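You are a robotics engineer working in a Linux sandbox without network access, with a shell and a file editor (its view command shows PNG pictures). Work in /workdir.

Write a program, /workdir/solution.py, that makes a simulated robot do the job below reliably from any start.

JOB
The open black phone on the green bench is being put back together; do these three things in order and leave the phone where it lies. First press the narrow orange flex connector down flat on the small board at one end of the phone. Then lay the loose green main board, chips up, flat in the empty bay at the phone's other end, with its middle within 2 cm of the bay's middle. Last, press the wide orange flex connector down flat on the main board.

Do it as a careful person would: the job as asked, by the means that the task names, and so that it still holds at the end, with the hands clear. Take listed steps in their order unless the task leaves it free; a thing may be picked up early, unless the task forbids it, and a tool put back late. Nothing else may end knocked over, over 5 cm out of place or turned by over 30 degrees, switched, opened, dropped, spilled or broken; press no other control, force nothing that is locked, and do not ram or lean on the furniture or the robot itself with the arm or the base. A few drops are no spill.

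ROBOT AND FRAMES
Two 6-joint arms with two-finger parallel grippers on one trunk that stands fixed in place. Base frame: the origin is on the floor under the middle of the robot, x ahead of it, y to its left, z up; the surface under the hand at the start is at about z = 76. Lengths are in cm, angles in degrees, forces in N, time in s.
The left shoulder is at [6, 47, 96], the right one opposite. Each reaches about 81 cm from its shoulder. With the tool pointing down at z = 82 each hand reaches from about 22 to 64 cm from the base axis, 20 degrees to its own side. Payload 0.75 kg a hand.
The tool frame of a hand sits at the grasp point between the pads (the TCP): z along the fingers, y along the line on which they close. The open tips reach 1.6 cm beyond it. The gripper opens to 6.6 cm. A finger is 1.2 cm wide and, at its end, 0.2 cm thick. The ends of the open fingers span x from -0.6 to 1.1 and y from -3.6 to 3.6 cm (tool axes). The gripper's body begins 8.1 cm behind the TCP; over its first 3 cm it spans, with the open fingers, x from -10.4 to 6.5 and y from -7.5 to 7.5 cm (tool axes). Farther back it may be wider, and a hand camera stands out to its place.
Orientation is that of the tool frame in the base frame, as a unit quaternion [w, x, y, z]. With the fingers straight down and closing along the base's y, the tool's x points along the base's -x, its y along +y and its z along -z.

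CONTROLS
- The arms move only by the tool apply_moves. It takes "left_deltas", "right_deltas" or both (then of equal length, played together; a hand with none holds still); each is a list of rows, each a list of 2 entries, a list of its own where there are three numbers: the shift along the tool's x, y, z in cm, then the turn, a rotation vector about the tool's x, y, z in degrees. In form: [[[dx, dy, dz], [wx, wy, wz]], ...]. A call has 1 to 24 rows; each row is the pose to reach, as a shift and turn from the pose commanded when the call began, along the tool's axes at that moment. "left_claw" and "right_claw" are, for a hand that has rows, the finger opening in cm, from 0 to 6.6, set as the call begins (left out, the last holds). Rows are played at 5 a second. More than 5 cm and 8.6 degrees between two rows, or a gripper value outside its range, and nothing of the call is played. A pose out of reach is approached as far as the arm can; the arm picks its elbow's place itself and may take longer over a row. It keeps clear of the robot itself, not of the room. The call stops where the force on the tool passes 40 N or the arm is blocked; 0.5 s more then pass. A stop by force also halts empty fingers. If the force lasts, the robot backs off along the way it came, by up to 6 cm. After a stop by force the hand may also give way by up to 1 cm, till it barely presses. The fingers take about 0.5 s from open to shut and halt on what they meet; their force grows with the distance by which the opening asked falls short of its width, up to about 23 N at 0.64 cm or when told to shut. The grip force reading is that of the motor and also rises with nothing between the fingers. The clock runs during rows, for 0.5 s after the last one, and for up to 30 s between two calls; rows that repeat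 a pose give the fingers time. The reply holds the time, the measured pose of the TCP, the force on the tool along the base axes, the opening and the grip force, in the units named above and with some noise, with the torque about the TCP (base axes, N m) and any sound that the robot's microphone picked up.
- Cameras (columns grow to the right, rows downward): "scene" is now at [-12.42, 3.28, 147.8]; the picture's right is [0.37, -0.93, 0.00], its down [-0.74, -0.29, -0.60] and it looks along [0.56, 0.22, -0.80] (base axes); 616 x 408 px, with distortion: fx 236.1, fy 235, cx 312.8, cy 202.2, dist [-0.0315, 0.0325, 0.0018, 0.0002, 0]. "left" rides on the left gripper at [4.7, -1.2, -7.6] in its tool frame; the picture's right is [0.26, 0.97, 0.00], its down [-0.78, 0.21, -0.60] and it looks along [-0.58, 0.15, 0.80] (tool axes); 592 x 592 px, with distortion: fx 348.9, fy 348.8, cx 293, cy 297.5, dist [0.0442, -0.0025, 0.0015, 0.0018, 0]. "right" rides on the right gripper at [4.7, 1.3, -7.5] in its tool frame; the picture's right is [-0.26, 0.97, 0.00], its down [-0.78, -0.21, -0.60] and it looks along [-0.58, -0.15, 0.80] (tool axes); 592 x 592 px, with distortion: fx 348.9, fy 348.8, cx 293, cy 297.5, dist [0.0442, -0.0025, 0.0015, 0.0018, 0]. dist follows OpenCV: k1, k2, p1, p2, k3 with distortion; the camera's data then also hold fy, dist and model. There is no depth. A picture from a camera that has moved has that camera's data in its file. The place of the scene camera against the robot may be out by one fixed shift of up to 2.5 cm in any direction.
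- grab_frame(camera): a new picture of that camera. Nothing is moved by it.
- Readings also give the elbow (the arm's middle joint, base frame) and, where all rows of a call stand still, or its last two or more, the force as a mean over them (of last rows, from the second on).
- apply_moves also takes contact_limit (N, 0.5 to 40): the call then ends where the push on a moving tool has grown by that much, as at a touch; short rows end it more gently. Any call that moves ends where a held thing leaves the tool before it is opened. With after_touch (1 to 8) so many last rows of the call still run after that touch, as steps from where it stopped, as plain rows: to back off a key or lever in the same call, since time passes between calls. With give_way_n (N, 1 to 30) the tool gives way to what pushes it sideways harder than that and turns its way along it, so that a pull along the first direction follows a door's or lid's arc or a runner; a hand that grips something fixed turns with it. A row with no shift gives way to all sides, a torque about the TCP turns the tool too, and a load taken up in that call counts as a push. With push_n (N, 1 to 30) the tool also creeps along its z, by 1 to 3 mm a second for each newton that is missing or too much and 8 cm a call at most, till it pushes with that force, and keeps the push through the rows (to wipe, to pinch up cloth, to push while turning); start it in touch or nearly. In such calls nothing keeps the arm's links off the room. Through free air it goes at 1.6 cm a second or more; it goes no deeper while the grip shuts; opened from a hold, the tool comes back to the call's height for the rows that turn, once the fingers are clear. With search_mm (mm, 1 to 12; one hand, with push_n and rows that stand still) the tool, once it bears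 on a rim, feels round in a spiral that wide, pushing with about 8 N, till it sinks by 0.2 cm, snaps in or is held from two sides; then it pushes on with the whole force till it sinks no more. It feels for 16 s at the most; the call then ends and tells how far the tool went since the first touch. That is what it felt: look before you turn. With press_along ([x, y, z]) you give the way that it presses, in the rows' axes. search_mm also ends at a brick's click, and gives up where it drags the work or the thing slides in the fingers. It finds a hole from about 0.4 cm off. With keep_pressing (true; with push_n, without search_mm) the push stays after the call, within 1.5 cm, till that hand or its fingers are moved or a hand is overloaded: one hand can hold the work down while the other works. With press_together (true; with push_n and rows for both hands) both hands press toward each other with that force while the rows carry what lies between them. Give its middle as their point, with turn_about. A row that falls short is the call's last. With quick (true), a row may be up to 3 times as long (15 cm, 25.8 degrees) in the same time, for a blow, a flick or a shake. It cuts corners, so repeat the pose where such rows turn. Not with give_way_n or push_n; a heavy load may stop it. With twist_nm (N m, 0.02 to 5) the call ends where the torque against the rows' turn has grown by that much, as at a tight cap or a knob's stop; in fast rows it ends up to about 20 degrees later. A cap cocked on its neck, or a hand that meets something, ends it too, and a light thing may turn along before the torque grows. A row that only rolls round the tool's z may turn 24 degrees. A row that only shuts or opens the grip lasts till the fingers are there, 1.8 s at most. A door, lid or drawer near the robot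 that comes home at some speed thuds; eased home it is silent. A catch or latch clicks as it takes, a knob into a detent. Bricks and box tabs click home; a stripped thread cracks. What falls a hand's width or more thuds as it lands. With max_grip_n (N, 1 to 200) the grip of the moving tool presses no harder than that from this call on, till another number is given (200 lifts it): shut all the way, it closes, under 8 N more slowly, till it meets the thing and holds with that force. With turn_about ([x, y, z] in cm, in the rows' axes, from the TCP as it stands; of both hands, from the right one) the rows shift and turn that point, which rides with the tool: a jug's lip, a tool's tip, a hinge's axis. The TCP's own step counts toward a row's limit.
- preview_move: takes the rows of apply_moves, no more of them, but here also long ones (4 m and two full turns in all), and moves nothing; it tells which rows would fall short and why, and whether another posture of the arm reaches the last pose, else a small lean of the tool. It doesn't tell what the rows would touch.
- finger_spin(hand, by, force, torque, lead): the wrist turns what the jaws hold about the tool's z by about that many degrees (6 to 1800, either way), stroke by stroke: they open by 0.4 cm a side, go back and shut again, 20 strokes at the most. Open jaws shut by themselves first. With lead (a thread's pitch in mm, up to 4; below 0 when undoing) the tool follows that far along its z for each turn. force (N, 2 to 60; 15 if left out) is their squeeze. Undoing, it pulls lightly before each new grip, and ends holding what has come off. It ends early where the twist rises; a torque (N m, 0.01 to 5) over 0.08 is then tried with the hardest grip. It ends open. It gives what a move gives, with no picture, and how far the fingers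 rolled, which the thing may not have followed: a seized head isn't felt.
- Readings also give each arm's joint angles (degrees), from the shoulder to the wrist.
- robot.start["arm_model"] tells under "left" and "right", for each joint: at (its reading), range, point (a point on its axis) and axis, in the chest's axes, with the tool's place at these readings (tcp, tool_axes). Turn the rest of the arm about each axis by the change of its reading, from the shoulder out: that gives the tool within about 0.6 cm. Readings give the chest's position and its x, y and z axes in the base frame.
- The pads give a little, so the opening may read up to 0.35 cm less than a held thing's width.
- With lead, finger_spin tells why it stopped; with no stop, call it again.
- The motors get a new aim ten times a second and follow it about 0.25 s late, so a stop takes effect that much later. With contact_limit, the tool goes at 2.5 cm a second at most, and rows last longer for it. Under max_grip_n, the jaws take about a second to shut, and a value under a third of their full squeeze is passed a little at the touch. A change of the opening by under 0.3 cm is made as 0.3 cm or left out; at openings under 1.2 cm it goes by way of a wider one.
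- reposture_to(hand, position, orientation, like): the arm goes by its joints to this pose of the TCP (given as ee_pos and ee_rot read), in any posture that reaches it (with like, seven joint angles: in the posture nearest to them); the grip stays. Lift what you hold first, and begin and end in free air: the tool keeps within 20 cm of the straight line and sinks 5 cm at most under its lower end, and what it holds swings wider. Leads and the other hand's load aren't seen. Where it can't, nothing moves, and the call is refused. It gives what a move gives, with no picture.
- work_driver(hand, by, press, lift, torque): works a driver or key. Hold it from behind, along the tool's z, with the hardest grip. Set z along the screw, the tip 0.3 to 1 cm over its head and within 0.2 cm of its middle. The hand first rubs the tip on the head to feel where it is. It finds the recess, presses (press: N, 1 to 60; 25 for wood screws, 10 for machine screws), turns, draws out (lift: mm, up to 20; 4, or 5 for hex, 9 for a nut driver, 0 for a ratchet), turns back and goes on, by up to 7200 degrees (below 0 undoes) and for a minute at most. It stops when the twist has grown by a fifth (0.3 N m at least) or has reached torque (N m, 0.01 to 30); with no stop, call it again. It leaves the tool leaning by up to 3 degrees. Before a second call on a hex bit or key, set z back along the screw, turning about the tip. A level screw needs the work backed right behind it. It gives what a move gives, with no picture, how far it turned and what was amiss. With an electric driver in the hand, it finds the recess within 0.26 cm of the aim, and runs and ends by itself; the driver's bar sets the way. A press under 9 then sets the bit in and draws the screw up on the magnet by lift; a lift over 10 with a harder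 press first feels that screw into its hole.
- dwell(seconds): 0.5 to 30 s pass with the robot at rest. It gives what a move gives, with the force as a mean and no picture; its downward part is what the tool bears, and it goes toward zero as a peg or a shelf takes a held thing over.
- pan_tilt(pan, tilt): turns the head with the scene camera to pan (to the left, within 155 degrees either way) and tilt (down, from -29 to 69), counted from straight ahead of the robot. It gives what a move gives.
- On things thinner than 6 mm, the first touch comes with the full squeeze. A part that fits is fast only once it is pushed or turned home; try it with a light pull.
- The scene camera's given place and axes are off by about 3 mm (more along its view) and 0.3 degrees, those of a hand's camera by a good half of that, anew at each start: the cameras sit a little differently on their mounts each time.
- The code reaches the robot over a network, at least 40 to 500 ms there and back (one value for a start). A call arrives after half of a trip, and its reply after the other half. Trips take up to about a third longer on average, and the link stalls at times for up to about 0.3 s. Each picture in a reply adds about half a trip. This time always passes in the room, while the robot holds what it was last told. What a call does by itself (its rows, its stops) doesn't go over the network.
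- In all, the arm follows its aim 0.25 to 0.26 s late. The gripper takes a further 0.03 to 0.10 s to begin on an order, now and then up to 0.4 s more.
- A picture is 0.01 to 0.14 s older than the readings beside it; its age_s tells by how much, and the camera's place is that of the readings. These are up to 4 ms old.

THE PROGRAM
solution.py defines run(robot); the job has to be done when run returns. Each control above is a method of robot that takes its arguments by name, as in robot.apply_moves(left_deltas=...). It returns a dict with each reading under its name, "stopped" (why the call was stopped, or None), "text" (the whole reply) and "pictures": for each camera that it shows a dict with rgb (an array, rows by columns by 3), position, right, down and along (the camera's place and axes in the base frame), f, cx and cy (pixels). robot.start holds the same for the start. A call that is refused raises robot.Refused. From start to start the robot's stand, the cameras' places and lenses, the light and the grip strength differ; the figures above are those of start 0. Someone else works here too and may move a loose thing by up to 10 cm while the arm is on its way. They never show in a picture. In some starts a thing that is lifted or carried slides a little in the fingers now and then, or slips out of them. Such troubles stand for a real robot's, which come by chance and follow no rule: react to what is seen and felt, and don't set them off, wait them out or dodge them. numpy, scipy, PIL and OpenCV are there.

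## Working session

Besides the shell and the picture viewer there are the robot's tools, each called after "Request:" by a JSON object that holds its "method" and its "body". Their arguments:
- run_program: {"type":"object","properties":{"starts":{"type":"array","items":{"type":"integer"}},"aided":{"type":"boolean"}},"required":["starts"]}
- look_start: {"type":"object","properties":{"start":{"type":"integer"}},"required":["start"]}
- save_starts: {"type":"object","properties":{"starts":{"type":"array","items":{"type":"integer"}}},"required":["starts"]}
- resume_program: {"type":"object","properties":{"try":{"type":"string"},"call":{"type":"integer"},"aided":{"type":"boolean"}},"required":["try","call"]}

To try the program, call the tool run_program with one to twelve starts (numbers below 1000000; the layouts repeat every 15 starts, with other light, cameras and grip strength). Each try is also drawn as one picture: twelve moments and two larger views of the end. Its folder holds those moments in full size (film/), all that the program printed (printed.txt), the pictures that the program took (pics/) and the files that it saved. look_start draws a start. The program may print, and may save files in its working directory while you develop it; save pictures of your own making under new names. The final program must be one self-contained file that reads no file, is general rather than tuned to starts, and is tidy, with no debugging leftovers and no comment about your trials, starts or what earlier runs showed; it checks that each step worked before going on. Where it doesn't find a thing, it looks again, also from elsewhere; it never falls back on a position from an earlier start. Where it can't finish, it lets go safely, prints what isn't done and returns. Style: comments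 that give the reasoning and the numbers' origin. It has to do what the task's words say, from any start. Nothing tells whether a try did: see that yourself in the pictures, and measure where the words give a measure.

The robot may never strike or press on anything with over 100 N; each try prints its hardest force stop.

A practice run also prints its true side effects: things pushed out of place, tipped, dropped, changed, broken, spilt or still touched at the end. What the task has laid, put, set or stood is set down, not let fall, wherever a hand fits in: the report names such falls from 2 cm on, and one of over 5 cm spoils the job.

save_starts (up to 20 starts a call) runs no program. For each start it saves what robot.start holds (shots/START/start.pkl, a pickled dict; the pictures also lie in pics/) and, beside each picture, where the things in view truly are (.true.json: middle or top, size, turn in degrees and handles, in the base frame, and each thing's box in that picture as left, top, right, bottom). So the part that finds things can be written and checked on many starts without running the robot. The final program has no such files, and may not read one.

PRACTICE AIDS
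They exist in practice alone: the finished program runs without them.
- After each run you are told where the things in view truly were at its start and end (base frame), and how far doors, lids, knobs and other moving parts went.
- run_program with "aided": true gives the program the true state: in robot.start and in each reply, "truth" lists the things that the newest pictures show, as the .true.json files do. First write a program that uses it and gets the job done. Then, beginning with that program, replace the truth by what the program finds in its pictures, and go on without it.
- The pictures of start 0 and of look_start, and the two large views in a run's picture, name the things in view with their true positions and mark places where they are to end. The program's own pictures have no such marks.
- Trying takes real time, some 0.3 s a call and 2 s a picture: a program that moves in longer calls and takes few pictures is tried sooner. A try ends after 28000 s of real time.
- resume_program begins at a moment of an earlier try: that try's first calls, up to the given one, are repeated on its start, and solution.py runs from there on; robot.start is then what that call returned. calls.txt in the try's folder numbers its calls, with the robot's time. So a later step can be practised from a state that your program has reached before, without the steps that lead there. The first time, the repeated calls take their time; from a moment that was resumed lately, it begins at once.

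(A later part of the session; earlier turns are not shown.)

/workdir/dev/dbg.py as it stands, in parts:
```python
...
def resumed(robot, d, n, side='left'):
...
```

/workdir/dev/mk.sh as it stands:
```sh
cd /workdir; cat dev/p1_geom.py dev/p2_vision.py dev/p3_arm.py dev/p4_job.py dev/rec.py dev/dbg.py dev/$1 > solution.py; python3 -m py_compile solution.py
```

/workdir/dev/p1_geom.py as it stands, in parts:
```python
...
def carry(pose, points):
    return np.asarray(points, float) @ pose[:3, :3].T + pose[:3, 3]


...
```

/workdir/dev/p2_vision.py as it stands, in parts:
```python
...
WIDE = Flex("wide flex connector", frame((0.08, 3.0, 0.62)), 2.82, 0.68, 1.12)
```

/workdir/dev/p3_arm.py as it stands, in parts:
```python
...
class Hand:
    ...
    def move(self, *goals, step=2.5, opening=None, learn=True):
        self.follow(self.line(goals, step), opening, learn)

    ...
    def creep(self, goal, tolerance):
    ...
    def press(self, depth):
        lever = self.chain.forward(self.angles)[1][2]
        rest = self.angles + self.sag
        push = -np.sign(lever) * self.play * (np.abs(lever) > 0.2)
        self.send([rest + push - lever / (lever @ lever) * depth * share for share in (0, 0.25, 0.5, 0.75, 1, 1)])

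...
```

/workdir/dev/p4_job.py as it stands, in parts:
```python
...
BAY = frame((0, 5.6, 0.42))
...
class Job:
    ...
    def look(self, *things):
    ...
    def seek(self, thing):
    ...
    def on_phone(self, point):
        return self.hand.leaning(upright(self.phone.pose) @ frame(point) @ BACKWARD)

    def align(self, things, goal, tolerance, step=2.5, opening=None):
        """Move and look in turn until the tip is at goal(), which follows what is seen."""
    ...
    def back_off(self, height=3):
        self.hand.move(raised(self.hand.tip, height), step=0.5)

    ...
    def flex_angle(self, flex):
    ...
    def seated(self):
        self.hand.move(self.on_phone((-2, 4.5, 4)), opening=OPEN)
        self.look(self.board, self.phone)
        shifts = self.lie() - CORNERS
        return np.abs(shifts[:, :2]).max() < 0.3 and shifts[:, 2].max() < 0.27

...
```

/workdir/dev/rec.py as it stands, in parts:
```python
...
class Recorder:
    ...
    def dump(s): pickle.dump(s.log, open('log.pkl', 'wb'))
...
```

View /workdir/v/a.png

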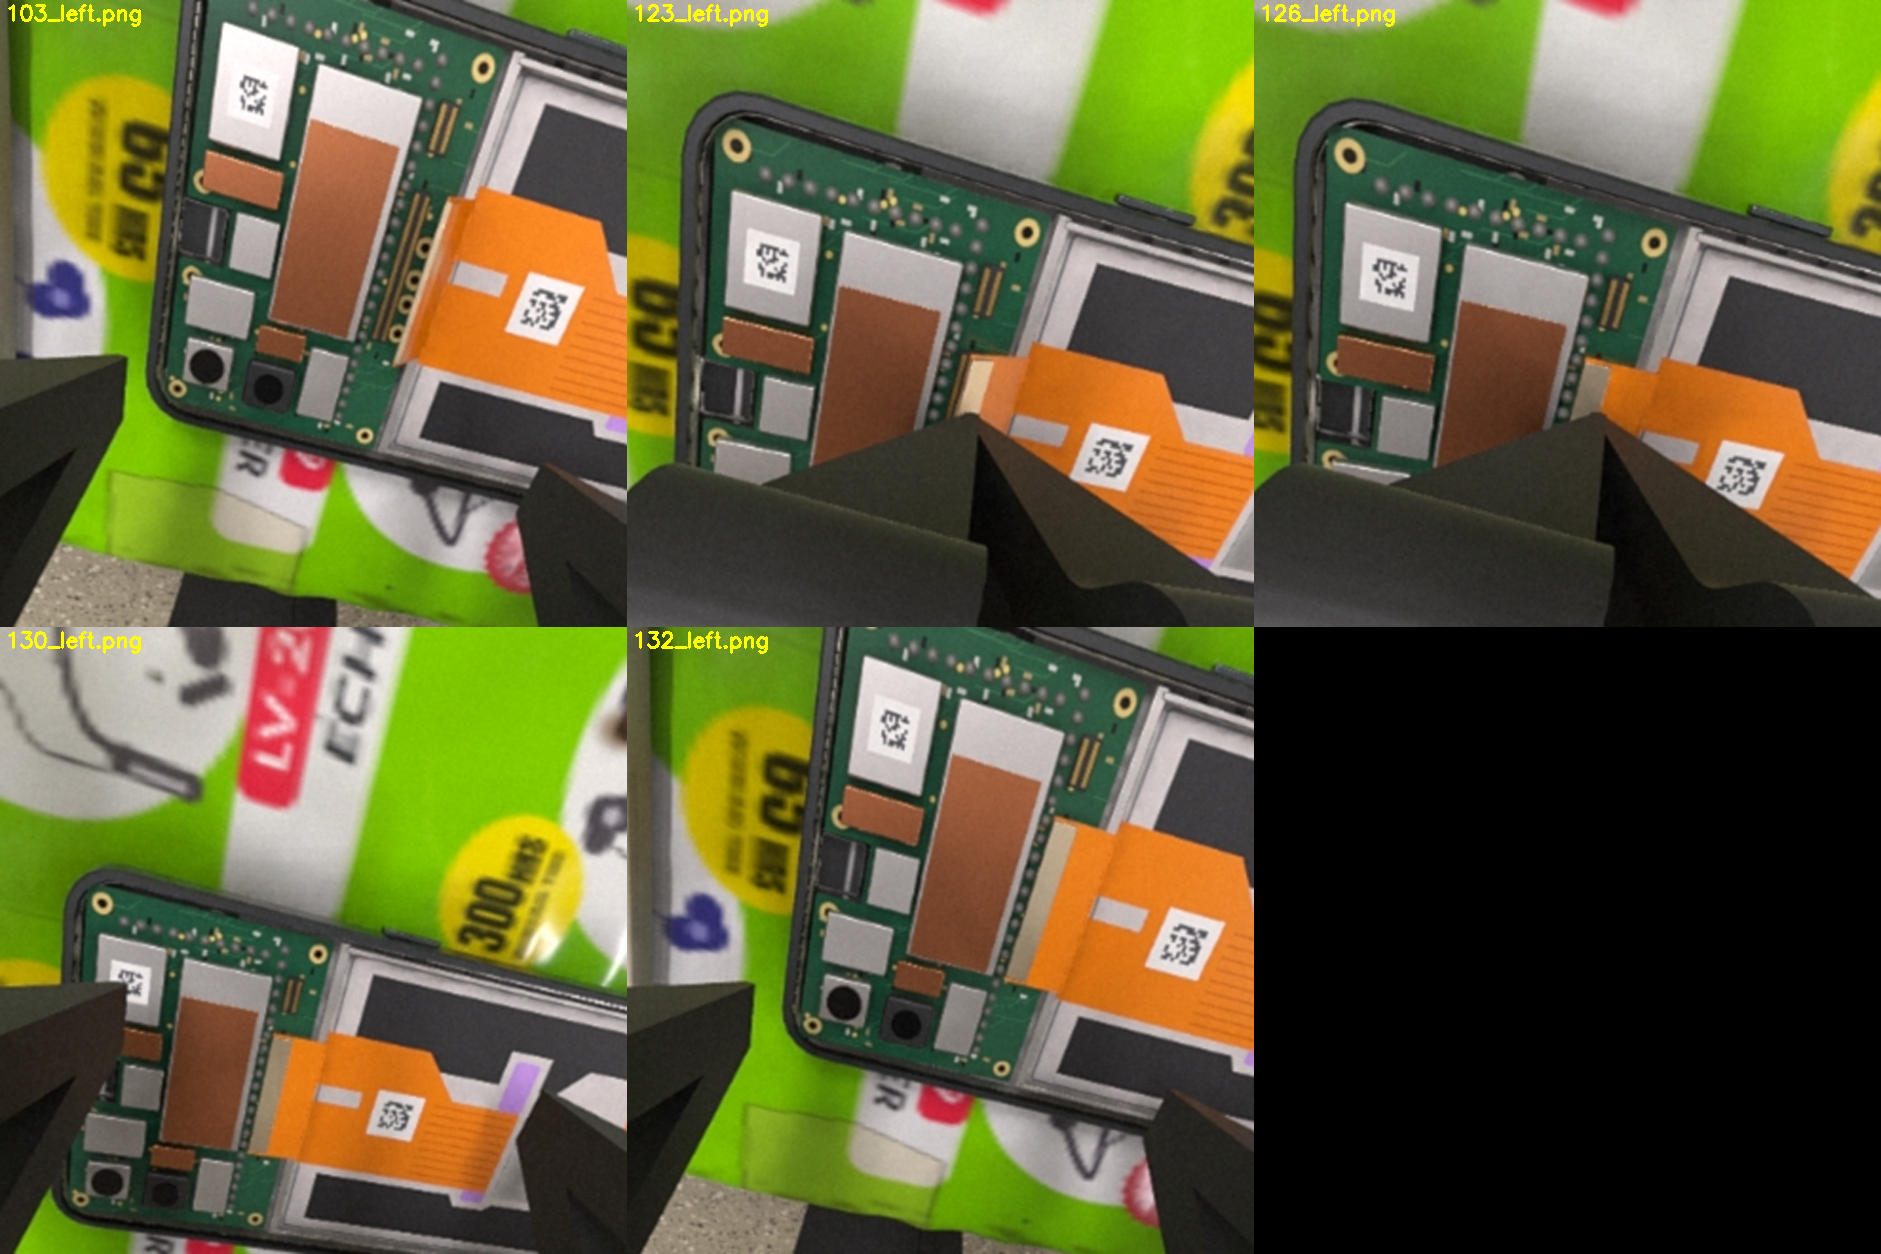

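```bash
cd /workdir; cat > dev/f2.py <<'E'
def run(robot):
    job, rb = resumed(robot, '017_start4', 83)
    try:
        h = job.hand
        h.sag = np.array([0, -0.9, 0.6, 0, 0, 0])
        job.seek(job.phone); job.board.pose = job.phone.pose @ BAY
        def over(length, height): return job.on_phone(carry(WIDE.hinge, (0, length, height)))
        job.align([job.phone], lambda: over(-1.2, 2.2), 0.4, opening=0)
        job.align([job.phone], lambda: over(-1.2, 0.75), (0.3, 0.35, 0.2), step=0.5)
        job.align([job.phone], lambda: over(0.7, 0.75), (0.2, 0.15, 0.3), step=0.4)
        def tell():
            print('   ', [(x['name'], x.get('now'), x.get('foot_top_z'), x.get('tilt')) for x in rb.last['truth'] if x['name'] in ('main board', 'wide flex connector')])
        for z in (0.35, 0.25, 0.18, 0.12, 0.05):
            h.creep(over(0.7, z), np.array([0.15, 0.15, 0.03, 3, 3, 3])); job.look(job.phone); tell()
        job.back_off(1); job.look(job.phone); tell()
        h.move(over(0.7, 0), step=0.2, learn=False); h.press(1.0); job.look(job.phone); tell()
        job.back_off(1); job.look(job.phone); tell()
        h.move(job.on_phone((1.8, 7.0, 1.5))); h.move(job.on_phone((1.8, 7.0, 0.6)), step=0.2, learn=False); h.press(0.3); job.look(job.phone); tell()
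        job.back_off(1); job.look(job.phone); tell()
        job.flex_angle(WIDE); job.seated(); tell()
    finally: rb.dump()
E
sh dev/mk.sh f2.py
```

```text
(no output)
```

Request:
{"method": "resume_program", "body": {"try": "017_start4", "call": 83, "aided": true}}

```text
start 4: the program crashed; ended at 199 s after 21 calls; force stops 0; side effects: none; picture: runs/018_start4/film.png
truly, at the start (base frame, cm): narrow flex connector middle [44.0, -8.5, 76.8], turned to 22.0 degrees (shut 0.0, open 100.0); main board middle [42.0, 14.0, 77.4], turned -90.0 degrees; main board bay top [43.0, 3.6, 76.3], turned -89.0 degrees; wide flex connector middle [43.1, 1.7, 76.9], turned to 24.0 degrees (shut 0.0, open 100.0); alcohol dabber pot middle [53.5, 22.5, 78.6], turned -90.0 degrees; opening pick middle [53.9, 30.1, 76.1], turned 10.0 degrees; opening pick middle [54.8, 33.7, 76.1], turned -40.0 degrees; opening pick middle [54.4, 37.0, 76.1], turned -90.0 degrees; ceramic soldering tile middle [42.0, 14.0, 76.6], turned -90.0 degrees; screw tray middle [48.4, 44.5, 76.9], turned -90.0 degrees; board brush middle [62.4, 30.3, 76.4], turned -10.0 degrees; charging board middle [42.4, -9.1, 76.5], turned -90.0 degrees; open black phone middle [43.0, -2.0, 76.4], turned -90.0 degrees; cross-head precision screwdriver middle [59.9, 42.5, 76.7], turned -95.0 degrees; star precision screwdriver middle [63.5, 42.1, 76.7], turned -91.0 degrees; pry stick middle [52.8, 50.8, 76.2], turned 16.0 degrees
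truly, at the end (base frame, cm): narrow flex connector middle [44.2, -8.5, 76.6], turned to 1.5 degrees (shut 0.0, open 100.0); main board middle [43.1, 3.7, 76.7], turned -90.0 degrees; main board bay top [43.1, 3.7, 76.3], turned -88.0 degrees; wide flex connector middle [43.3, 1.7, 77.0], turned to 39.4 degrees (shut 0.0, open 100.0); open black phone middle [43.2, -1.9, 76.4], turned -90.0 degrees; power key middle [47.0, 0.0, 76.4], slid to -0.0 (shut 0.0, open 0.1); charging board middle [42.6, -9.0, 76.5], turned -90.0 degrees; ceramic soldering tile middle [42.0, 14.0, 76.6], turned -90.0 degrees; bench drawer middle [51.3, -4.2, 65.9], slid to 0.0 (shut 0.0, open 32.0); warmer dial middle [60.5, -9.5, 79.8], turned to 0.0 degrees (shut 0.0, open 270.0); alcohol dabber pot middle [53.5, 22.5, 78.6], turned -90.0 degrees; warmer switch middle [61.1, -14.8, 79.8], turned to -11.0 degrees (shut -11.0, open 11.0); flux swab middle [44.1, -31.0, 76.3], turned -4.0 degrees; screen warmer middle [68.0, -7.0, 80.5], turned -90.0 degrees; cell tester middle [68.0, 15.5, 77.2], turned -90.0 degrees; flux jar lid middle [55.0, -27.0, 78.8], turned -90.0 degrees
truly, parts that move: narrow flex connector turns from 0 (shut) to 100 (open) degrees: 22 at the start, 0.3 to 22 on the way, 1.5 at the end; wide flex connector turns from 0 (shut) to 100 (open) degrees: 24 at the start, 24 to 58.7 on the way, 39.4 at the end; warmer dial turns from 0 (shut) to 270 (open) degrees: 0 at the start, 0 to 0 on the way, 0 at the end; warmer switch turns from -11 (shut) to 11 (open) degrees: -11 at the start, -11 to -11 on the way, -11 at the end; bench drawer slides from 0 (shut) to 320 (open) mm: 0 at the start, 0 to 0 on the way, 0 at the end; power key slides from 0 (shut) to 1 (open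) mm: -0 at the start, -0 to -0 on the way, -0 at the end
85 172s seek phone [43.32 -1.68 75.91] [0. 0. -3.11] skew [1.09 1.73 0.03] | b 43.2,3.7,76.7 y0 t0 n2 p 43.2,-1.9,76.4 y0 t0 w59
87 176s look miss [0.07 -0.02 -0.35 0.08 0.18 0.09] | b 43.2,3.7,76.7 y0 t0 n2 p 43.2,-1.9,76.4 y0 t0 w59
89 179s look miss [-0.1 0.09 -0.2 -0.01 0.2 0.17] | b 43.2,3.7,76.7 y0 t0 n2 p 43.2,-1.9,76.4 y0 t0 w59
93 184s look miss [-0.18 -0.03 -0.25 -0.68 0.47 0.1 ] | b 43.2,3.7,76.7 y0 t0 n2 p 43.2,-1.9,76.4 y0 t0 w59
100 192s look miss [-0.24 0.11 -0.52 -0.64 0.62 0.12] | b 43.2,3.7,76.7 y0 t0 n2 p 43.2,-1.9,76.4 y0 t0 w59
102 195s look miss [-0.14 0.13 -0.13 0.04 0.25 -0.06] | b 43.2,3.7,76.7 y0 t0 n2 p 43.2,-1.9,76.4 y0 t0 w59
Traceback (most recent call last):
  File "solution.py", line 959, in run
    job.align([job.phone], lambda: over(0.7, 0.75), (0.2, 0.15, 0.3), step=0.4)
    ~~~~~~~~~^^^^^^^^^^^^^^^^^^^^^^^^^^^^^^^^^^^^^^^^^^^^^^^^^^^^^^^^^^^^^^^^^^
  File "solution.py", line 920, in _align
    try: _al(self, things, goal, *a, **k)
         ~~~^^^^^^^^^^^^^^^^^^^^^^^^^^^^^
  File "solution.py", line 673, in align
    self.look(*things)
    ~~~~~~~~~^^^^^^^^^
  File "solution.py", line 902, in g
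    r = f(self, *a, **k)
  File "solution.py", line 613, in look
    raise Trouble(f"the {thing.name} isn't where it was")
<run_path>.Trouble: the phone isn't where it was
```

```bash
cd /workdir; ls; ls dev; ls runs; wc -l dev/p*.py dev/dbg.py dev/rec.py; cat dev/mk.sh; cat dev/p1_geom.py
```

```text
__pycache__
dev
pics
runs
shots
solution.py
start0
tools_truth.py
v
al.py
al2.py
base.py
cal1.py
cal2.py
cal2b.py
dbg.py
e1.py
e2.py
e3.py
e4.py
e5.py
e6.py
e7.py
e8.py
ex.py
f1.py
f2.py
jt.py
lib.py
mk.sh
mont.py
old
ortho.py
p1_geom.py
p2_vision.py
p3_arm.py
p4_job.py
plot.py
r3.py
rec.py
replay.py
res.py
sets.py
sfm.pkl
sfm.py
sfm2.pkl
sfm3.pkl
sum.sh
t1.py
t10.py
t11.py
t12.py
t13.py
t2.py
t3.py
t4.py
t5.py
t6.py
t7.py
t8.py
t9.py
002_start6
003_start2
004_start0
005_start0
006_start0
007_start0
008_start1
009_start1
010_start1
010_start3
011_start1
012_start1
013_start1
013_start3
014_start1
015_start1
016_start1
017_start4
018_start4
   60 dev/p1_geom.py
  284 dev/p2_vision.py
  224 dev/p3_arm.py
  297 dev/p4_job.py
    9 dev/plot.py
   58 dev/dbg.py
   26 dev/rec.py
  958 total
cd /workdir; cat dev/p1_geom.py dev/p2_vision.py dev/p3_arm.py dev/p4_job.py dev/rec.py dev/dbg.py dev/$1 > solution.py; python3 -m py_compile solution.py
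import copy

import cv2
import numpy as np
from scipy.spatial.transform import Rotation

# ---------------------------------------------------------------- poses (4 x 4, cm)

UP = np.array([0.0, 0.0, 1.0])


def frame(position=(0, 0, 0), turn=(0, 0, 0)):
    """Pose from a position and a rotation vector in degrees, or a rotation matrix."""
    pose = np.eye(4)
    turn = np.asarray(turn, float)
    rotation = Rotation.from_rotvec(turn, degrees=True) if turn.ndim == 1 else Rotation.from_matrix(turn)
    pose[:3, :3], pose[:3, 3] = rotation.as_matrix(), position
    return pose


def inverse(pose):
    return np.linalg.inv(pose)


def carry(pose, points):
    return np.asarray(points, float) @ pose[:3, :3].T + pose[:3, 3]


def turn_of(pose):
    return Rotation.from_matrix(pose[:3, :3]).as_rotvec(degrees=True)


def yaw_of(pose):
    return np.degrees(np.arctan2(pose[1, 0], pose[0, 0]))


def tilt_of(pose):
    return np.degrees(np.arccos(np.clip(pose[2, 2], -1, 1)))


def upright(pose):
    return frame(pose[:3, 3], (0, 0, yaw_of(pose)))


def raised(pose, height):
    return frame(height * UP) @ pose


def error_to(goal, pose):
    """The shift (cm) and turn (degrees) along the base axes that take pose to goal."""
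    return np.append(goal[:3, 3] - pose[:3, 3], turn_of(goal @ inverse(pose)))


def stages(start, end, length, angle):
    """Poses along the straight way after start up to end, at most this length and angle apart."""
    shift, turn = np.split(error_to(end, start), 2)
    count = int(max(np.linalg.norm(shift) / length, np.linalg.norm(turn) / angle)) + 1
    return [frame(start[:3, 3] + share * shift, share * turn) @ frame(turn=start[:3, :3])
            for share in np.arange(1, count + 1) / count]
```

```bash
cd /workdir; cat dev/p2_vision.py
```

```text
# ---------------------------------------------------------------- what the things look like

DARK, PLATE, WHITE = (55, 55, 58), (185, 185, 188), (225, 225, 225)
ORANGE, GREEN, COPPER = (235, 130, 35), (25, 80, 55), (205, 135, 85)
AROUND = (160, 175, 130)  # a mean of bench cover, tile and bay: all lighter than phone and board


def box(x0, x1, y0, y1):
    return [(x0, y0), (x1, y0), (x1, y1), (x0, y1)]


def disc(x, y, radius):
    return [(x + radius * np.cos(a), y + radius * np.sin(a)) for a in np.arange(12) * np.pi / 6]


class Look:
    """A flat thing as patches (colour, height, outline), painted in order, and their edges."""

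    def __init__(self, patches, spacing, rough=0, unsure=0):
        self.patches = patches
        self.half = np.abs(np.concatenate([outline for _, _, outline in patches])).max(axis=0)
        self.height = np.median([height for _, height, _ in patches])
        scale = 50
        size = int(2 * scale * (self.half.max() + 1))
        owner = np.zeros((size, size), np.uint8)
        for number, (_, _, outline) in enumerate(patches, 1):
            cv2.fillPoly(owner, [np.round(np.array(outline) * scale + size / 2).astype(np.int32)], number)
        palette = np.array([AROUND] + [colour for colour, _, _ in patches], np.float32)
        self.painting, self.scale = palette[owner], scale

        def owner_at(point):
            column, row = np.round(point * scale + size / 2).astype(int)
            return owner[row, column]

        points, tangents, steps, telling = [], [], [], []
        for number, (_, height, outline) in enumerate(patches, 1):
            corners = np.array(outline, float)
            for a, b in zip(corners, np.roll(corners, -1, axis=0)):
                length = np.linalg.norm(b - a)
                tangent = (b - a) / length
                across = 0.06 * np.array([-tangent[1], tangent[0]])
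                count = max(1, int(length / spacing))
                for share in (np.arange(count) + 0.5) / count:
                    point = a + share * (b - a)
                    sides = owner_at(point + across), owner_at(point - across)
                    step = palette[sides[0]] - palette[sides[1]]
                    if number > rough and max(sides) == number and np.linalg.norm(step) > 80:
                        points.append([*point, height])
                        tangents.append([*tangent, 0])
                        steps.append(step / np.linalg.norm(step))
                        telling.append(number > unsure)
        self.points, self.tangents, self.steps, self.telling = map(np.array, (points, tangents, steps, telling))


PHONE = Look([
    (DARK, 0.8, [(-3.8, -7.5), (-3.1, -8.2), (3.1, -8.2), (3.8, -7.5),
                 (3.8, 7.5), (3.1, 8.2), (-3.1, 8.2), (-3.8, 7.5)]),
    (PLATE, 0.6, box(-3.5, 3.5, -6.2, 7.4)),
    (GREEN, 0.55, box(-3.25, 2.0, -7.9, -6.35)),
    (PLATE, 0.7, box(-0.38, 0.27, -7.95, -7.33)),
    (DARK, 0.4, [(-3.07, -5.47), (-1.87, -5.47), (-1.87, -2.22), (-2.06, -2.07),
                 (-2.06, -1.25), (-1.76, -1.06), (-1.76, 2.37), (-3.07, 2.37)]),
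    (DARK, 0.4, [(1.97, -5.68), (2.98, -5.68), (2.98, 2.37), (1.27, 2.37), (1.27, -1.15),
                 (2.08, -1.15), (2.08, -2.17), (1.27, -2.17), (1.27, -2.55), (1.97, -3.14)]),
    (ORANGE, 0.42, [(-1.53, -1.94), (0.66, -1.94), (0.66, -0.24), (1.69, 0.64), (1.69, 2.9), (-1.53, 2.9)]),
    (WHITE, 0.44, box(-0.48, 0.63, 0.40, 1.53)),
    (PLATE, 0.42, box(0.08, 0.48, 1.87, 2.9)),
    (ORANGE, 0.42, box(0.36, 1.55, -5.9, -4.66)),
    (DARK, 0.38, [(-3.5, 7.4), (1.2, 7.4), (1.2, 6.0), (3.5, 6.0), (3.5, 7.7), (-3.5, 7.7)]),
    (WHITE, 0.4, box(2.05, 2.87, 6.33, 7.15)),
], spacing=0.25, rough=3)

BOARD = Look([
    (GREEN, 0.08, [(-3.45, -2.25), (3.45, -2.25), (3.45, 2.25), (0.3, 2.25), (0.3, 1.43),
                   (-0.72, 1.43), (-0.72, 2.25), (-3.45, 2.25)]),
    (PLATE, 0.25, box(-3.02, -1.60, -1.20, -0.45)),
    (COPPER, 0.25, box(-1.96, -1.42, -0.31, 0.62)),
    (PLATE, 0.3, box(-2.92, -2.0, 1.03, 1.95)),
    (DARK, 0.3, disc(-2.47, 1.51, 0.33)),
    (PLATE, 0.25, box(-1.80, -0.88, 0.82, 2.03)),
    (PLATE, 0.25, box(-1.29, 2.65, -1.20, 0.50)),
    (COPPER, 0.25, box(-1.29, 1.95, -1.05, 0.50)),
    (PLATE, 0.25, box(-0.59, 0.33, 0.61, 1.37)),
    (COPPER, 0.25, box(0.53, 1.10, 0.72, 2.04)),
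    (PLATE, 0.25, box(1.26, 2.72, 0.84, 2.02)),
], spacing=0.2, unsure=1)


# ---------------------------------------------------------------- pictures

class View:
    """A picture with its camera; 'hidden' marks the pixels that show the robot's own fingers."""

    def __init__(self, picture):
        self.rgb = cv2.GaussianBlur(picture["rgb"].astype(np.float32), (0, 0), 0.7)
        self.pose = frame(picture["position"], np.array([picture[k] for k in ("right", "down", "along")]).T)
        self.focal = np.array([picture["f"], picture.get("fy", picture["f"])])
        self.centre = np.array([picture["cx"], picture["cy"]])
        self.dist = picture.get("dist", np.zeros(5))
        self.hidden = np.zeros(self.rgb.shape[:2], np.uint8)

    def project(self, points):
        """Pixels of base-frame points; those behind or far beside the camera land off the picture."""
        local = carry(inverse(self.pose), points)
        x, y = np.moveaxis(np.clip(local[..., :2] / np.maximum(local[..., 2:], 1e-3), -1.6, 1.6), -1, 0)
        k1, k2, p1, p2, k3 = self.dist
        r2 = x * x + y * y
        radial = 1 + r2 * (k1 + r2 * (k2 + r2 * k3))
        bent = np.stack([x * radial + 2 * p1 * x * y + p2 * (r2 + 2 * x * x),
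                         y * radial + 2 * p2 * x * y + p1 * (r2 + 2 * y * y)], axis=-1)
        return bent * self.focal + self.centre

    def colours(self, pixels):
        return cv2.remap(self.rgb, pixels.astype(np.float32), None, cv2.INTER_LINEAR,
                         borderMode=cv2.BORDER_REPLICATE)

    def shows(self, pixels):
        rows, columns = self.hidden.shape
        inside = np.all((pixels > 3) & (pixels < (columns - 4, rows - 4)), axis=-1)
        index = np.clip(np.round(pixels), 0, (columns - 1, rows - 1)).astype(int)
        return inside & (self.hidden[index[..., 1], index[..., 0]] == 0)

    def without(self, pixels):
        """The same view with the hull of these pixels hidden too."""
        view = copy.copy(self)
        view.hidden = cv2.fillConvexPoly(self.hidden.copy(), cv2.convexHull(pixels.reshape(-1, 2).astype(np.int32)), 1)
        return view

    def edge_offsets(self, pixels, normals, steps, reach):
        """How far along its normal each expected colour step lies, and how steep it is there."""
        offsets = np.arange(-reach - 1, reach + 1.01, 0.5)
        line = pixels[:, None] + offsets[None, :, None] * normals[:, None]
        beside = (normals[:, ::-1] * (1.5, -1.5))[:, None]
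        profile = (self.colours(line - beside) + self.colours(line) + self.colours(line + beside)) / 3
        level = np.einsum("nmc,nc->nm", profile, steps)
        slope = (level[:, 2:] - level[:, :-2]) * self.shows(line[:, 1:-1])
        offsets = offsets[1:-1]
        peaks = (slope[:, 1:-1] >= slope[:, 2:]) & (slope[:, 1:-1] > slope[:, :-2])
        # The root keeps a strong edge further off from outbidding a fair one close by.
        merit = peaks * np.sqrt(np.maximum(slope[:, 1:-1], 0)) / (1 + (offsets[1:-1] / reach) ** 2)
        best, rows = merit.argmax(axis=1) + 1, np.arange(len(pixels))
        before, top, after = slope[rows, best - 1], slope[rows, best], slope[rows, best + 1]
        fine = 0.25 * (after - before) / np.maximum(2 * top - before - after, 1e-6)
        return offsets[best] + np.clip(fine, -0.25, 0.25), top * (merit.max(axis=1) > 0)


def fit_edges(view, place, tangents, sides, steps, spread, reaches):
    """Fit the parameters of place(parameters) -> edge points to the picture.

    spread is how far each parameter is expected to lie from zero; the search narrows through
    reaches (pixels). Returns the parameters, the share of the edge points in view that then lie
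    on a fitting edge, and their number.
    """
    spread = np.append(spread, 0.5)  # one more: blur and glare widen what is light by a part of a pixel
    values = np.zeros(len(spread))
    lighter = np.clip(steps.sum(axis=1), -1, 1)
    for reach in reaches:
        points = place(values[:-1])
        pixels = view.project(points)
        normals = view.project(points + 0.01 * sides) - pixels
        along = view.project(points + 0.01 * tangents) - pixels
        along /= np.linalg.norm(along, axis=1, keepdims=True) + 1e-9
        normals -= along * np.sum(normals * along, axis=1, keepdims=True)
        normals /= np.linalg.norm(normals, axis=1, keepdims=True) + 1e-9
        seen = view.shows(pixels)
        offsets, slopes = view.edge_offsets(pixels, normals, steps, reach)
        trust = seen * np.clip((slopes - 4) / 8, 0, 1)  # grain alone gives slopes up to 4 levels a pixel
        moved = [view.project(place(values[:-1] + nudge)) - pixels for nudge in 1e-3 * np.eye(len(values) - 1)]
        jacobian = np.column_stack([np.sum(m * normals, axis=1) / 1e-3 for m in moved] + [-lighter])
        offsets = offsets + values[-1] * lighter
        change = np.zeros(len(values))
        for width in (reach / 2, reach / 3, reach / 4, reach / 4):
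            weights = trust / (1 + ((offsets - jacobian @ change) / width) ** 2) ** 2
            normal = jacobian.T @ (weights[:, None] * jacobian) + np.diag(spread ** -2.0)
            change = np.linalg.solve(normal, jacobian.T @ (weights * offsets) - values / spread ** 2)
        values += change
    return values[:-1], seen, (trust > 0.3) & (np.abs(offsets - jacobian @ change) < 0.8)


def refine(view, look, guess, shift=1.0, tilt=3.0, yaw=5.0, reaches=(12, 8, 5, 3, 2, 2)):
    """The pose near guess at which the look's edges fit the picture, with fit_edges' two scores."""
    def place(values):
        return carry(guess @ frame(values[:3], values[3:]), look.points)

    tangents = look.tangents @ guess[:3, :3].T
    sides = np.cross(guess[:3, 2], tangents)
    values, seen, fitting = fit_edges(view, place, tangents, sides, look.steps,
                                      [shift] * 3 + [tilt, tilt, yaw], reaches)
    count = np.sum(fitting & look.telling)
    return guess @ frame(values[:3], values[3:]), count / max(np.sum(seen & look.telling), 1), count


HUES = np.float32([(0.2, 0.2, 0.2), (1, -1, 0), (0.3, 0.3, -0.6)]).T


def candidates(view, look, level, middle, radius, yaws, count):
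    """Likely poses of a thing lying at this level near middle: its painting matched to a top view."""
    scale = 24 / look.half.max()  # pixels a cm: the thing is then about 48 pixels long
    side = 2 * int(scale * (np.linalg.norm(look.half) + 0.4)) + 1
    reach = int(radius * scale) + side // 2
    steps = (np.arange(3 * (2 * reach + 1)) - 3 * reach - 1) / (3 * scale)
    x, y = np.meshgrid(middle[0] + steps, middle[1] + steps)
    pixels = view.project(np.dstack([x, y, np.full_like(x, level + look.height)]))
    top = np.where(view.shows(pixels)[..., None], view.colours(pixels), np.float32(AROUND))
    top = cv2.GaussianBlur(cv2.resize(top, (2 * reach + 1,) * 2, interpolation=cv2.INTER_AREA), (0, 0), 0.7) @ HUES
    painting = cv2.GaussianBlur(look.painting, (0, 0), 0.8 * look.scale / scale) @ HUES
    grid = np.dstack(np.meshgrid(*[(np.arange(side) - side // 2) / scale] * 2))
    scores = []
    for yaw in yaws:
        own = grid @ frame(turn=(0, 0, yaw))[:2, :2]
        template = cv2.remap(painting, np.float32(own * look.scale + len(painting) / 2), None, cv2.INTER_LINEAR,
                             borderMode=cv2.BORDER_REPLICATE)
        mask = np.all(np.abs(own) < look.half + 0.3, axis=2).astype(np.uint8)
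        scores.append(cv2.matchTemplate(top, template, cv2.TM_CCOEFF_NORMED, mask=mask))
    scores = np.nan_to_num(np.array(scores), posinf=0, neginf=0)
    scores[scores > 1] = 0  # blank parts of the top view divide by nearly nothing
    rows, columns = np.indices(scores.shape[1:])
    for _ in range(count):
        turn, row, column = np.unravel_index(scores.argmax(), scores.shape)
        offset = (np.array([column, row]) - reach + side // 2) / scale
        yield frame((*(middle[:2] + offset), level), (0, 0, yaws[turn]))
        alike = np.abs((yaws - yaws[turn] + 180) % 360 - 180) < 25
        scores[alike[:, None, None] & (np.hypot(rows - row, columns - column) < 1.5 * scale)] = -1


def is_good(share, count):
    return share > 0.7 and count > 45


def find(view, look, level, middle, radius, yaws=np.arange(0, 360, 7.5), tilt=3.0):
    """The pose of a thing lying about level near middle, or None."""
    best, best_share = None, 0
    for guess in candidates(view, look, level, middle, radius, yaws, 8):
        pose, share, count = refine(view, look, guess, tilt=tilt, reaches=(10, 8, 6, 5, 4, 3, 2, 2))
        if is_good(share, count) and share > best_share:
            best, best_share = pose, share
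        if best_share > 0.82:
            break
    return best


def track(view, look, guess, tilt):
    """The pose of a thing that was last seen at guess, or None."""
    for reaches in ((6, 4, 3, 2, 2), (14, 10, 8, 5, 4, 3, 2, 2)):
        pose, share, count = refine(view, look, guess, tilt=tilt, reaches=reaches)
        if is_good(share - 0.08, count):
            return pose
    return find(view, look, guess[2, 3], guess[:2, 3], 3, yaw_of(guess) + np.arange(-15, 16, 5), tilt)


class Flex:
    """A flex connector: a flap hinged along its own x, orange up to 'film', then a steel strip."""

    def __init__(self, name, hinge, width, film, length):
        self.name, self.hinge, self.width, self.length = name, hinge, width, length
        across, along = np.linspace(-0.4, 0.4, 10) * width, np.linspace(0.05, length - 0.05, 12)
        edges = [(x, y, 0, 0, 1, 0) for x in across for y in (film, length)]
        edges += [(side * width / 2, y, 0, side, 0, 0) for y in along for side in (-1, 1)]
        self.points, self.outward = np.hsplit(np.array(edges, float), 2)

    def angle(self, view, phone):
        """How far it stands up, in degrees; None if too little of it shows."""
        def place(values):
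            return carry(phone @ self.hinge @ frame(values[:3], (values[3] + rough, 0, 0)), self.points)

        cooler = np.array([-1, 0, 1]) / 2 ** 0.5
        angles, scores = np.arange(0, 101, 2), []
        for angle in angles:
            pose = phone @ self.hinge @ frame(turn=(angle, 0, 0))
            pixels = view.project(carry(pose, [self.points - 0.05 * self.outward, self.points + 0.05 * self.outward]))
            inside, outside = view.colours(pixels) @ cooler
            scores.append(np.sum(np.clip(outside - inside, -50, 50) * view.shows(pixels).all(axis=0)))
        rough = angles[np.argmax(scores)]
        axes = (phone @ self.hinge @ frame(turn=(rough, 0, 0)))[:3, :3]
        sides = self.outward @ axes.T
        values, _, fitting = fit_edges(view, place, np.cross(axes[:, 2], sides), sides,
                                       np.tile(cooler, (len(sides), 1)), [0.03, 0.02, 0.03, 10], (4, 3, 2, 2))
        return rough + values[3] if fitting.mean() > 0.4 else None


NARROW = Flex("narrow flex connector", frame((0.96, -6.0, 0.62), (0, 0, 180)), 1.22, 0.57, 1.0)
WIDE = Flex("wide flex connector", frame((0.08, 3.0, 0.62)), 2.82, 0.68, 1.12)
```

```bash
cd /workdir; cat dev/p3_arm.py
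```

```text
# ---------------------------------------------------------------- arm and hand

TIP = frame((0.31, 0, 1.6), np.diag([-1.0, 1.0, -1.0]))
OPEN = 6.6

FINGER_EDGES = [((-0.47, 0, 0.08), (0.47, 0, 0.08), (0, 1, 0)),
                ((0.47, 0, 0.08), (1.39, 0.25, 2.68), (0, 1, 0)),
                ((-0.47, 0.35, 0.08), (-1.01, 1.42, 2.68), (1, 0, 0))]
FINGER = np.array([[(-0.6, -0.1, 0), (0.6, -0.1, 0), (0.6, 0.45, 0), (-0.6, 0.45, 0)],
                   [(-1.2, -0.1, 2.7), (1.6, -0.1, 2.7), (1.6, 1.6, 2.7), (-1.2, 1.6, 2.7)]])
KNUCKLE = np.array([[(-1.6, 1.0, 5.0), (0, 1.0, 5.0), (0, 2.8, 5.0), (-1.6, 2.8, 5.0)],
                    [(-1.8, 1.0, 5.6), (0, 1.0, 5.6), (0, 2.8, 5.6), (-1.8, 2.8, 5.6)]])
SAG = np.array([0.0, -0.7, 0.3, 0.0, 0.0, 0.0])
PLAY = np.array([0.15, 1.2, 0.4, 0.2, 0.22, 0.2])
SLIP = np.array([0.08, 0.15, 0.2, 0.2, 0.25, 0.25])
MOBILITY = np.array([0.2, 0.4, 0.5, 0.15, 0.25, 0.4])
REACH = 57.0
WRIST = 21.6
BENCH = 76.0
SAFE = BENCH + 10


class Trouble(Exception):
    """A step went wrong in a way that a fresh attempt may mend."""


class Chain:
    """An arm's joints, from the robot's own arm model."""

    def __init__(self, start, side):
        model = start["arm_model"][side]
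        chest = frame(start["chest position"], np.array(start["chest axes"]).T)
        self.moving = [i for i, (low, high) in enumerate(model["range"]) if high > low]
        self.low, self.high = np.array(model["range"])[self.moving].T
        self.zero = np.array(model["at"])[self.moving]
        self.points = carry(chest, model["point"])[self.moving]
        self.axes = np.array(model["axis"])[self.moving] @ chest[:3, :3].T
        self.tip = chest @ frame(model["tcp"], np.array(model["tool_axes"]).T) @ TIP

    def forward(self, angles):
        """The tip's pose, and how it shifts (cm) and turns (degrees) for a degree of each joint."""
        pose, axes, points = np.eye(4), [], []
        for axis, point, angle in zip(self.axes, self.points, angles - self.zero):
            axes.append(pose[:3, :3] @ axis)
            points.append(carry(pose, point))
            pose = pose @ frame(point, axis * angle) @ frame(-point)
        pose = pose @ self.tip
        return pose, np.vstack([np.radians(np.cross(axes, pose[:3, 3] - points).T), np.transpose(axes)])

    def solve(self, goal, angles):
        """The joint angles for this pose of the tip, found from these angles on."""
        angles = np.array(angles, float)
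        for _ in range(40):
            pose, jacobian = self.forward(angles)
            miss = error_to(goal, pose)
            if np.abs(miss).max() < 2e-3:
                return (angles + 180) % 360 - 180
            step = np.linalg.solve(jacobian.T @ jacobian + 1e-5 * np.eye(6), jacobian.T @ miss)
            angles += step / max(1, np.abs(step).max() / 15)
        raise Trouble("a pose is out of reach")


class Hand:
    def __init__(self, robot, side):
        self.robot, self.side = robot, side
        self.chain = Chain(robot.start, side)
        self.skew = np.eye(4)
        self.read(robot.start)
        self.sent = self.reading
        self.sag, self.play, self.learning = SAG, PLAY, 0.5
        self.mount, self.mount_share = None, -1
        self.calibrate(View(robot.start["pictures"][side]))

    @property
    def tip(self):
        return self.reading @ self.skew

    def read(self, reply):
        w, x, y, z = reply[self.side + "_ee_rot"]
        self.reading = frame(reply[self.side + "_ee_pos"], Rotation.from_quat([x, y, z, w]).as_matrix()) @ TIP
        self.angles = self.chain.solve(self.reading, np.array(reply[self.side + "_joint angles"])[self.chain.moving])
        self.opening = reply[self.side + "_grip_width"]

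    def angles_for(self, goal, near):
        return self.chain.solve(goal @ inverse(self.skew), near)

    def distance(self, point):
        return np.linalg.norm(point[:2] - self.chain.points[0, :2])

    def within_reach(self, pose):
        shoulder, pose = self.chain.points[0, :2], pose.copy()
        pose[:2, 3] = shoulder + (pose[:2, 3] - shoulder) * min(1, REACH / self.distance(pose[:3, 3]))
        return pose

    def leaning(self, pose):
        """The pose with the hand leant toward the shoulder as far as the wrist's reach asks for."""
        x, y = (pose[:2, 3] - self.chain.points[0, :2]) / self.distance(pose[:3, 3])
        lean = np.degrees(np.clip((self.distance(pose[:3, 3]) - REACH) / WRIST, 0, 0.6))
        return frame(pose[:3, 3], (lean * y, -lean * x, 0)) @ frame(turn=pose[:3, :3])

    def turn_to_spare(self, goal):
        """The turn about the vertical that keeps the wrist's last joint clear of its stops at goal."""
        angles = self.angles_for(goal, self.angles)
        return frame(turn=(np.clip(angles[5], -168, 168) - angles[5]) * self.chain.forward(angles)[1][5, 5] * UP)

    def send(self, rows, opening=None):
        """Play rows of joint angles."""
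        if np.any((rows < self.chain.low) | (rows > self.chain.high)):
            raise Trouble(f"a joint of the {self.side} arm would reach its stop")
        poses = [self.sent]
        for row in rows:
            poses += stages(poses[-1], self.chain.forward(row)[0], 4.5, 8)
        for first in range(1, len(poses), 24):
            part = poses[first:first + 24]
            steps = [TIP @ inverse(self.sent) @ pose @ inverse(TIP) for pose in part]
            order = {self.side + "_deltas": [[step[:3, 3].tolist(), turn_of(step).tolist()] for step in steps]}
            if opening is not None:
                order[self.side + "_claw"] = float(opening)
            reply = self.robot.apply_moves(**order)
            self.read(reply)
            if reply["stopped"]:
                self.sent, self.learning = self.reading, 0.9
                raise Trouble(f"the {self.side} arm was stopped: {reply['stopped']}")
            self.sent = part[-1]

    def follow(self, path, opening, learn):
        rows, way, mark, run = [], np.zeros(6), path[0], np.zeros(6)
        slides = np.ptp(path, axis=0) > SLIP
        for before, after in zip(path, path[1:]):
            moves = slides & (np.abs(after - mark) > 0.05)
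            new_way = np.where(moves, np.sign(after - mark), way)
            run = np.where(new_way == way, run, 0) + moves * (after - mark)
            if np.any(np.abs(new_way - way) * self.play > 0.4):
                rows.append(before + self.sag + new_way * self.play)
            way, mark = new_way, np.where(moves, after, mark)
            rows.append(after + self.sag + way * self.play)
        self.send(rows + [rows[-1]] * 2 + [path[-1] + self.sag], opening)
        if learn:
            short = np.clip(path[-1] - self.angles, -3 * self.learning, 3 * self.learning) * (np.abs(run) > 0.3)
            self.sag = self.sag + self.learning * short
            self.play = np.clip(self.play + 0.12 * way * short, 0.6 * PLAY, 2 * PLAY)
            self.learning = max(0.25, 0.8 * self.learning)

    def line(self, goals, step):
        path = [self.angles]
        for start, end in zip([self.tip, *goals], goals):
            for pose in stages(start, end, step, 6):
                path.append(self.angles_for(pose, path[-1]))
        if np.abs(np.diff(path, axis=0)).max() > 90:
            raise Trouble(f"the {self.side} wrist has no room for that turn")
        return path

    def move(self, *goals, step=2.5, opening=None, learn=True):
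        self.follow(self.line(goals, step), opening, learn)

    def travel(self, goal, opening=None, learn=True):
        """A long move: up to the goal's height first, then by the joints, so the wrist turns the way it has room."""
        path = self.line([raised(self.tip, max(0, min(goal[2, 3], SAFE) - self.tip[2, 3]))], 1.5)
        last = self.angles_for(goal, path[-1])
        count = int(np.max(np.abs(last - path[-1]) / (3, 3, 4, 7, 7, 7))) + 1
        self.follow(path + list(np.linspace(path[-1], last, count + 1)[1:]), opening, learn)

    def grip(self, opening):
        self.send([self.chain.solve(self.sent, self.angles)] * 4, opening)

    def creep(self, goal, tolerance):
        waited, last = np.zeros(6), np.zeros(6)
        for _ in range(20):
            miss = error_to(goal, self.tip)
            if np.all(np.abs(miss) < tolerance):
                break
            system = np.vstack([self.chain.forward(self.angles)[1] / tolerance[:, None], np.diag(1 / MOBILITY)])
            wanted = np.linalg.lstsq(system, np.append(miss / tolerance, np.zeros(6)), rcond=None)[0]
            waited, last = np.where(wanted * last > 0, waited + 1, 0), wanted
            limit = self.play * (0.8 + 0.04 * waited) + 0.5 * np.abs(wanted)
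            self.send([self.angles + self.sag + np.clip(10 * wanted, -limit, limit)])
        self.send([self.angles + self.sag])

    def press(self, depth):
        lever = self.chain.forward(self.angles)[1][2]
        rest = self.angles + self.sag
        push = -np.sign(lever) * self.play * (np.abs(lever) > 0.2)
        self.send([rest + push - lever / (lever @ lever) * depth * share for share in (0, 0.25, 0.5, 0.75, 1, 1)])

    def view(self, picture=None):
        view = View(picture or self.robot.grab_frame(camera=self.side)["pictures"][self.side])
        if self.mount_share < 0.95 and self.opening > OPEN - 0.1:
            self.calibrate(view)
        view.pose = self.tip @ self.mount
        for sign in (-1, 1):
            for part in (FINGER, KNUCKLE):
                end, shaft = view.project(carry(self.tip, (part + (0, self.opening / 2, 0)) * (1, sign, 1)))
                view = view.without(np.array([end, end + 8 * (shaft - end)]))
        return view

    def level(self, flat):
        """Take a thing that lies flat as a spirit level; returns its pose in the corrected frame."""
        eye = (self.tip @ self.mount)[:3, 3]
        righting = frame(eye, np.degrees(np.cross(flat[:3, 2], UP))) @ frame(-eye)
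        self.skew = inverse(self.reading) @ righting @ self.tip
        return righting @ flat

    def calibrate(self, view):
        view = copy.copy(view)
        view.pose = inverse(self.reading) @ view.pose
        shares = (np.arange(14)[:, None] + 1) / 15
        points, tangents, sides = [], [], []
        for mirror in (np.array([1, -1, 1]), np.array([1, 1, 1])):
            for start, end, inward in map(np.array, FINGER_EDGES):
                points.extend((start + shares * (end - start) + (0, self.opening / 2, 0)) * mirror)
                tangents.extend([(end - start) * mirror] * len(shares))
                sides.extend([inward * mirror] * len(shares))
        points, tangents, sides = map(np.array, (points, tangents, sides))
        darker = np.full(points.shape, -3 ** -0.5)
        rgb, view.rgb = view.rgb, np.minimum(view.rgb.max(axis=2, keepdims=True), 90).repeat(3, axis=2)
        rough, _, _ = fit_edges(view, lambda shift: points + shift, tangents, sides, darker, [0.3] * 3,
                                (20, 16, 12, 12, 8, 8))
        view.rgb = rgb
        fine, _, fitting = fit_edges(view, lambda shift: points + rough + shift, tangents, sides, darker, [0.3] * 3,
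                                     (5, 4, 3, 2, 2))
        if fitting.mean() > self.mount_share:
            self.mount, self.mount_share = frame(-rough - fine) @ view.pose, fitting.mean()
```

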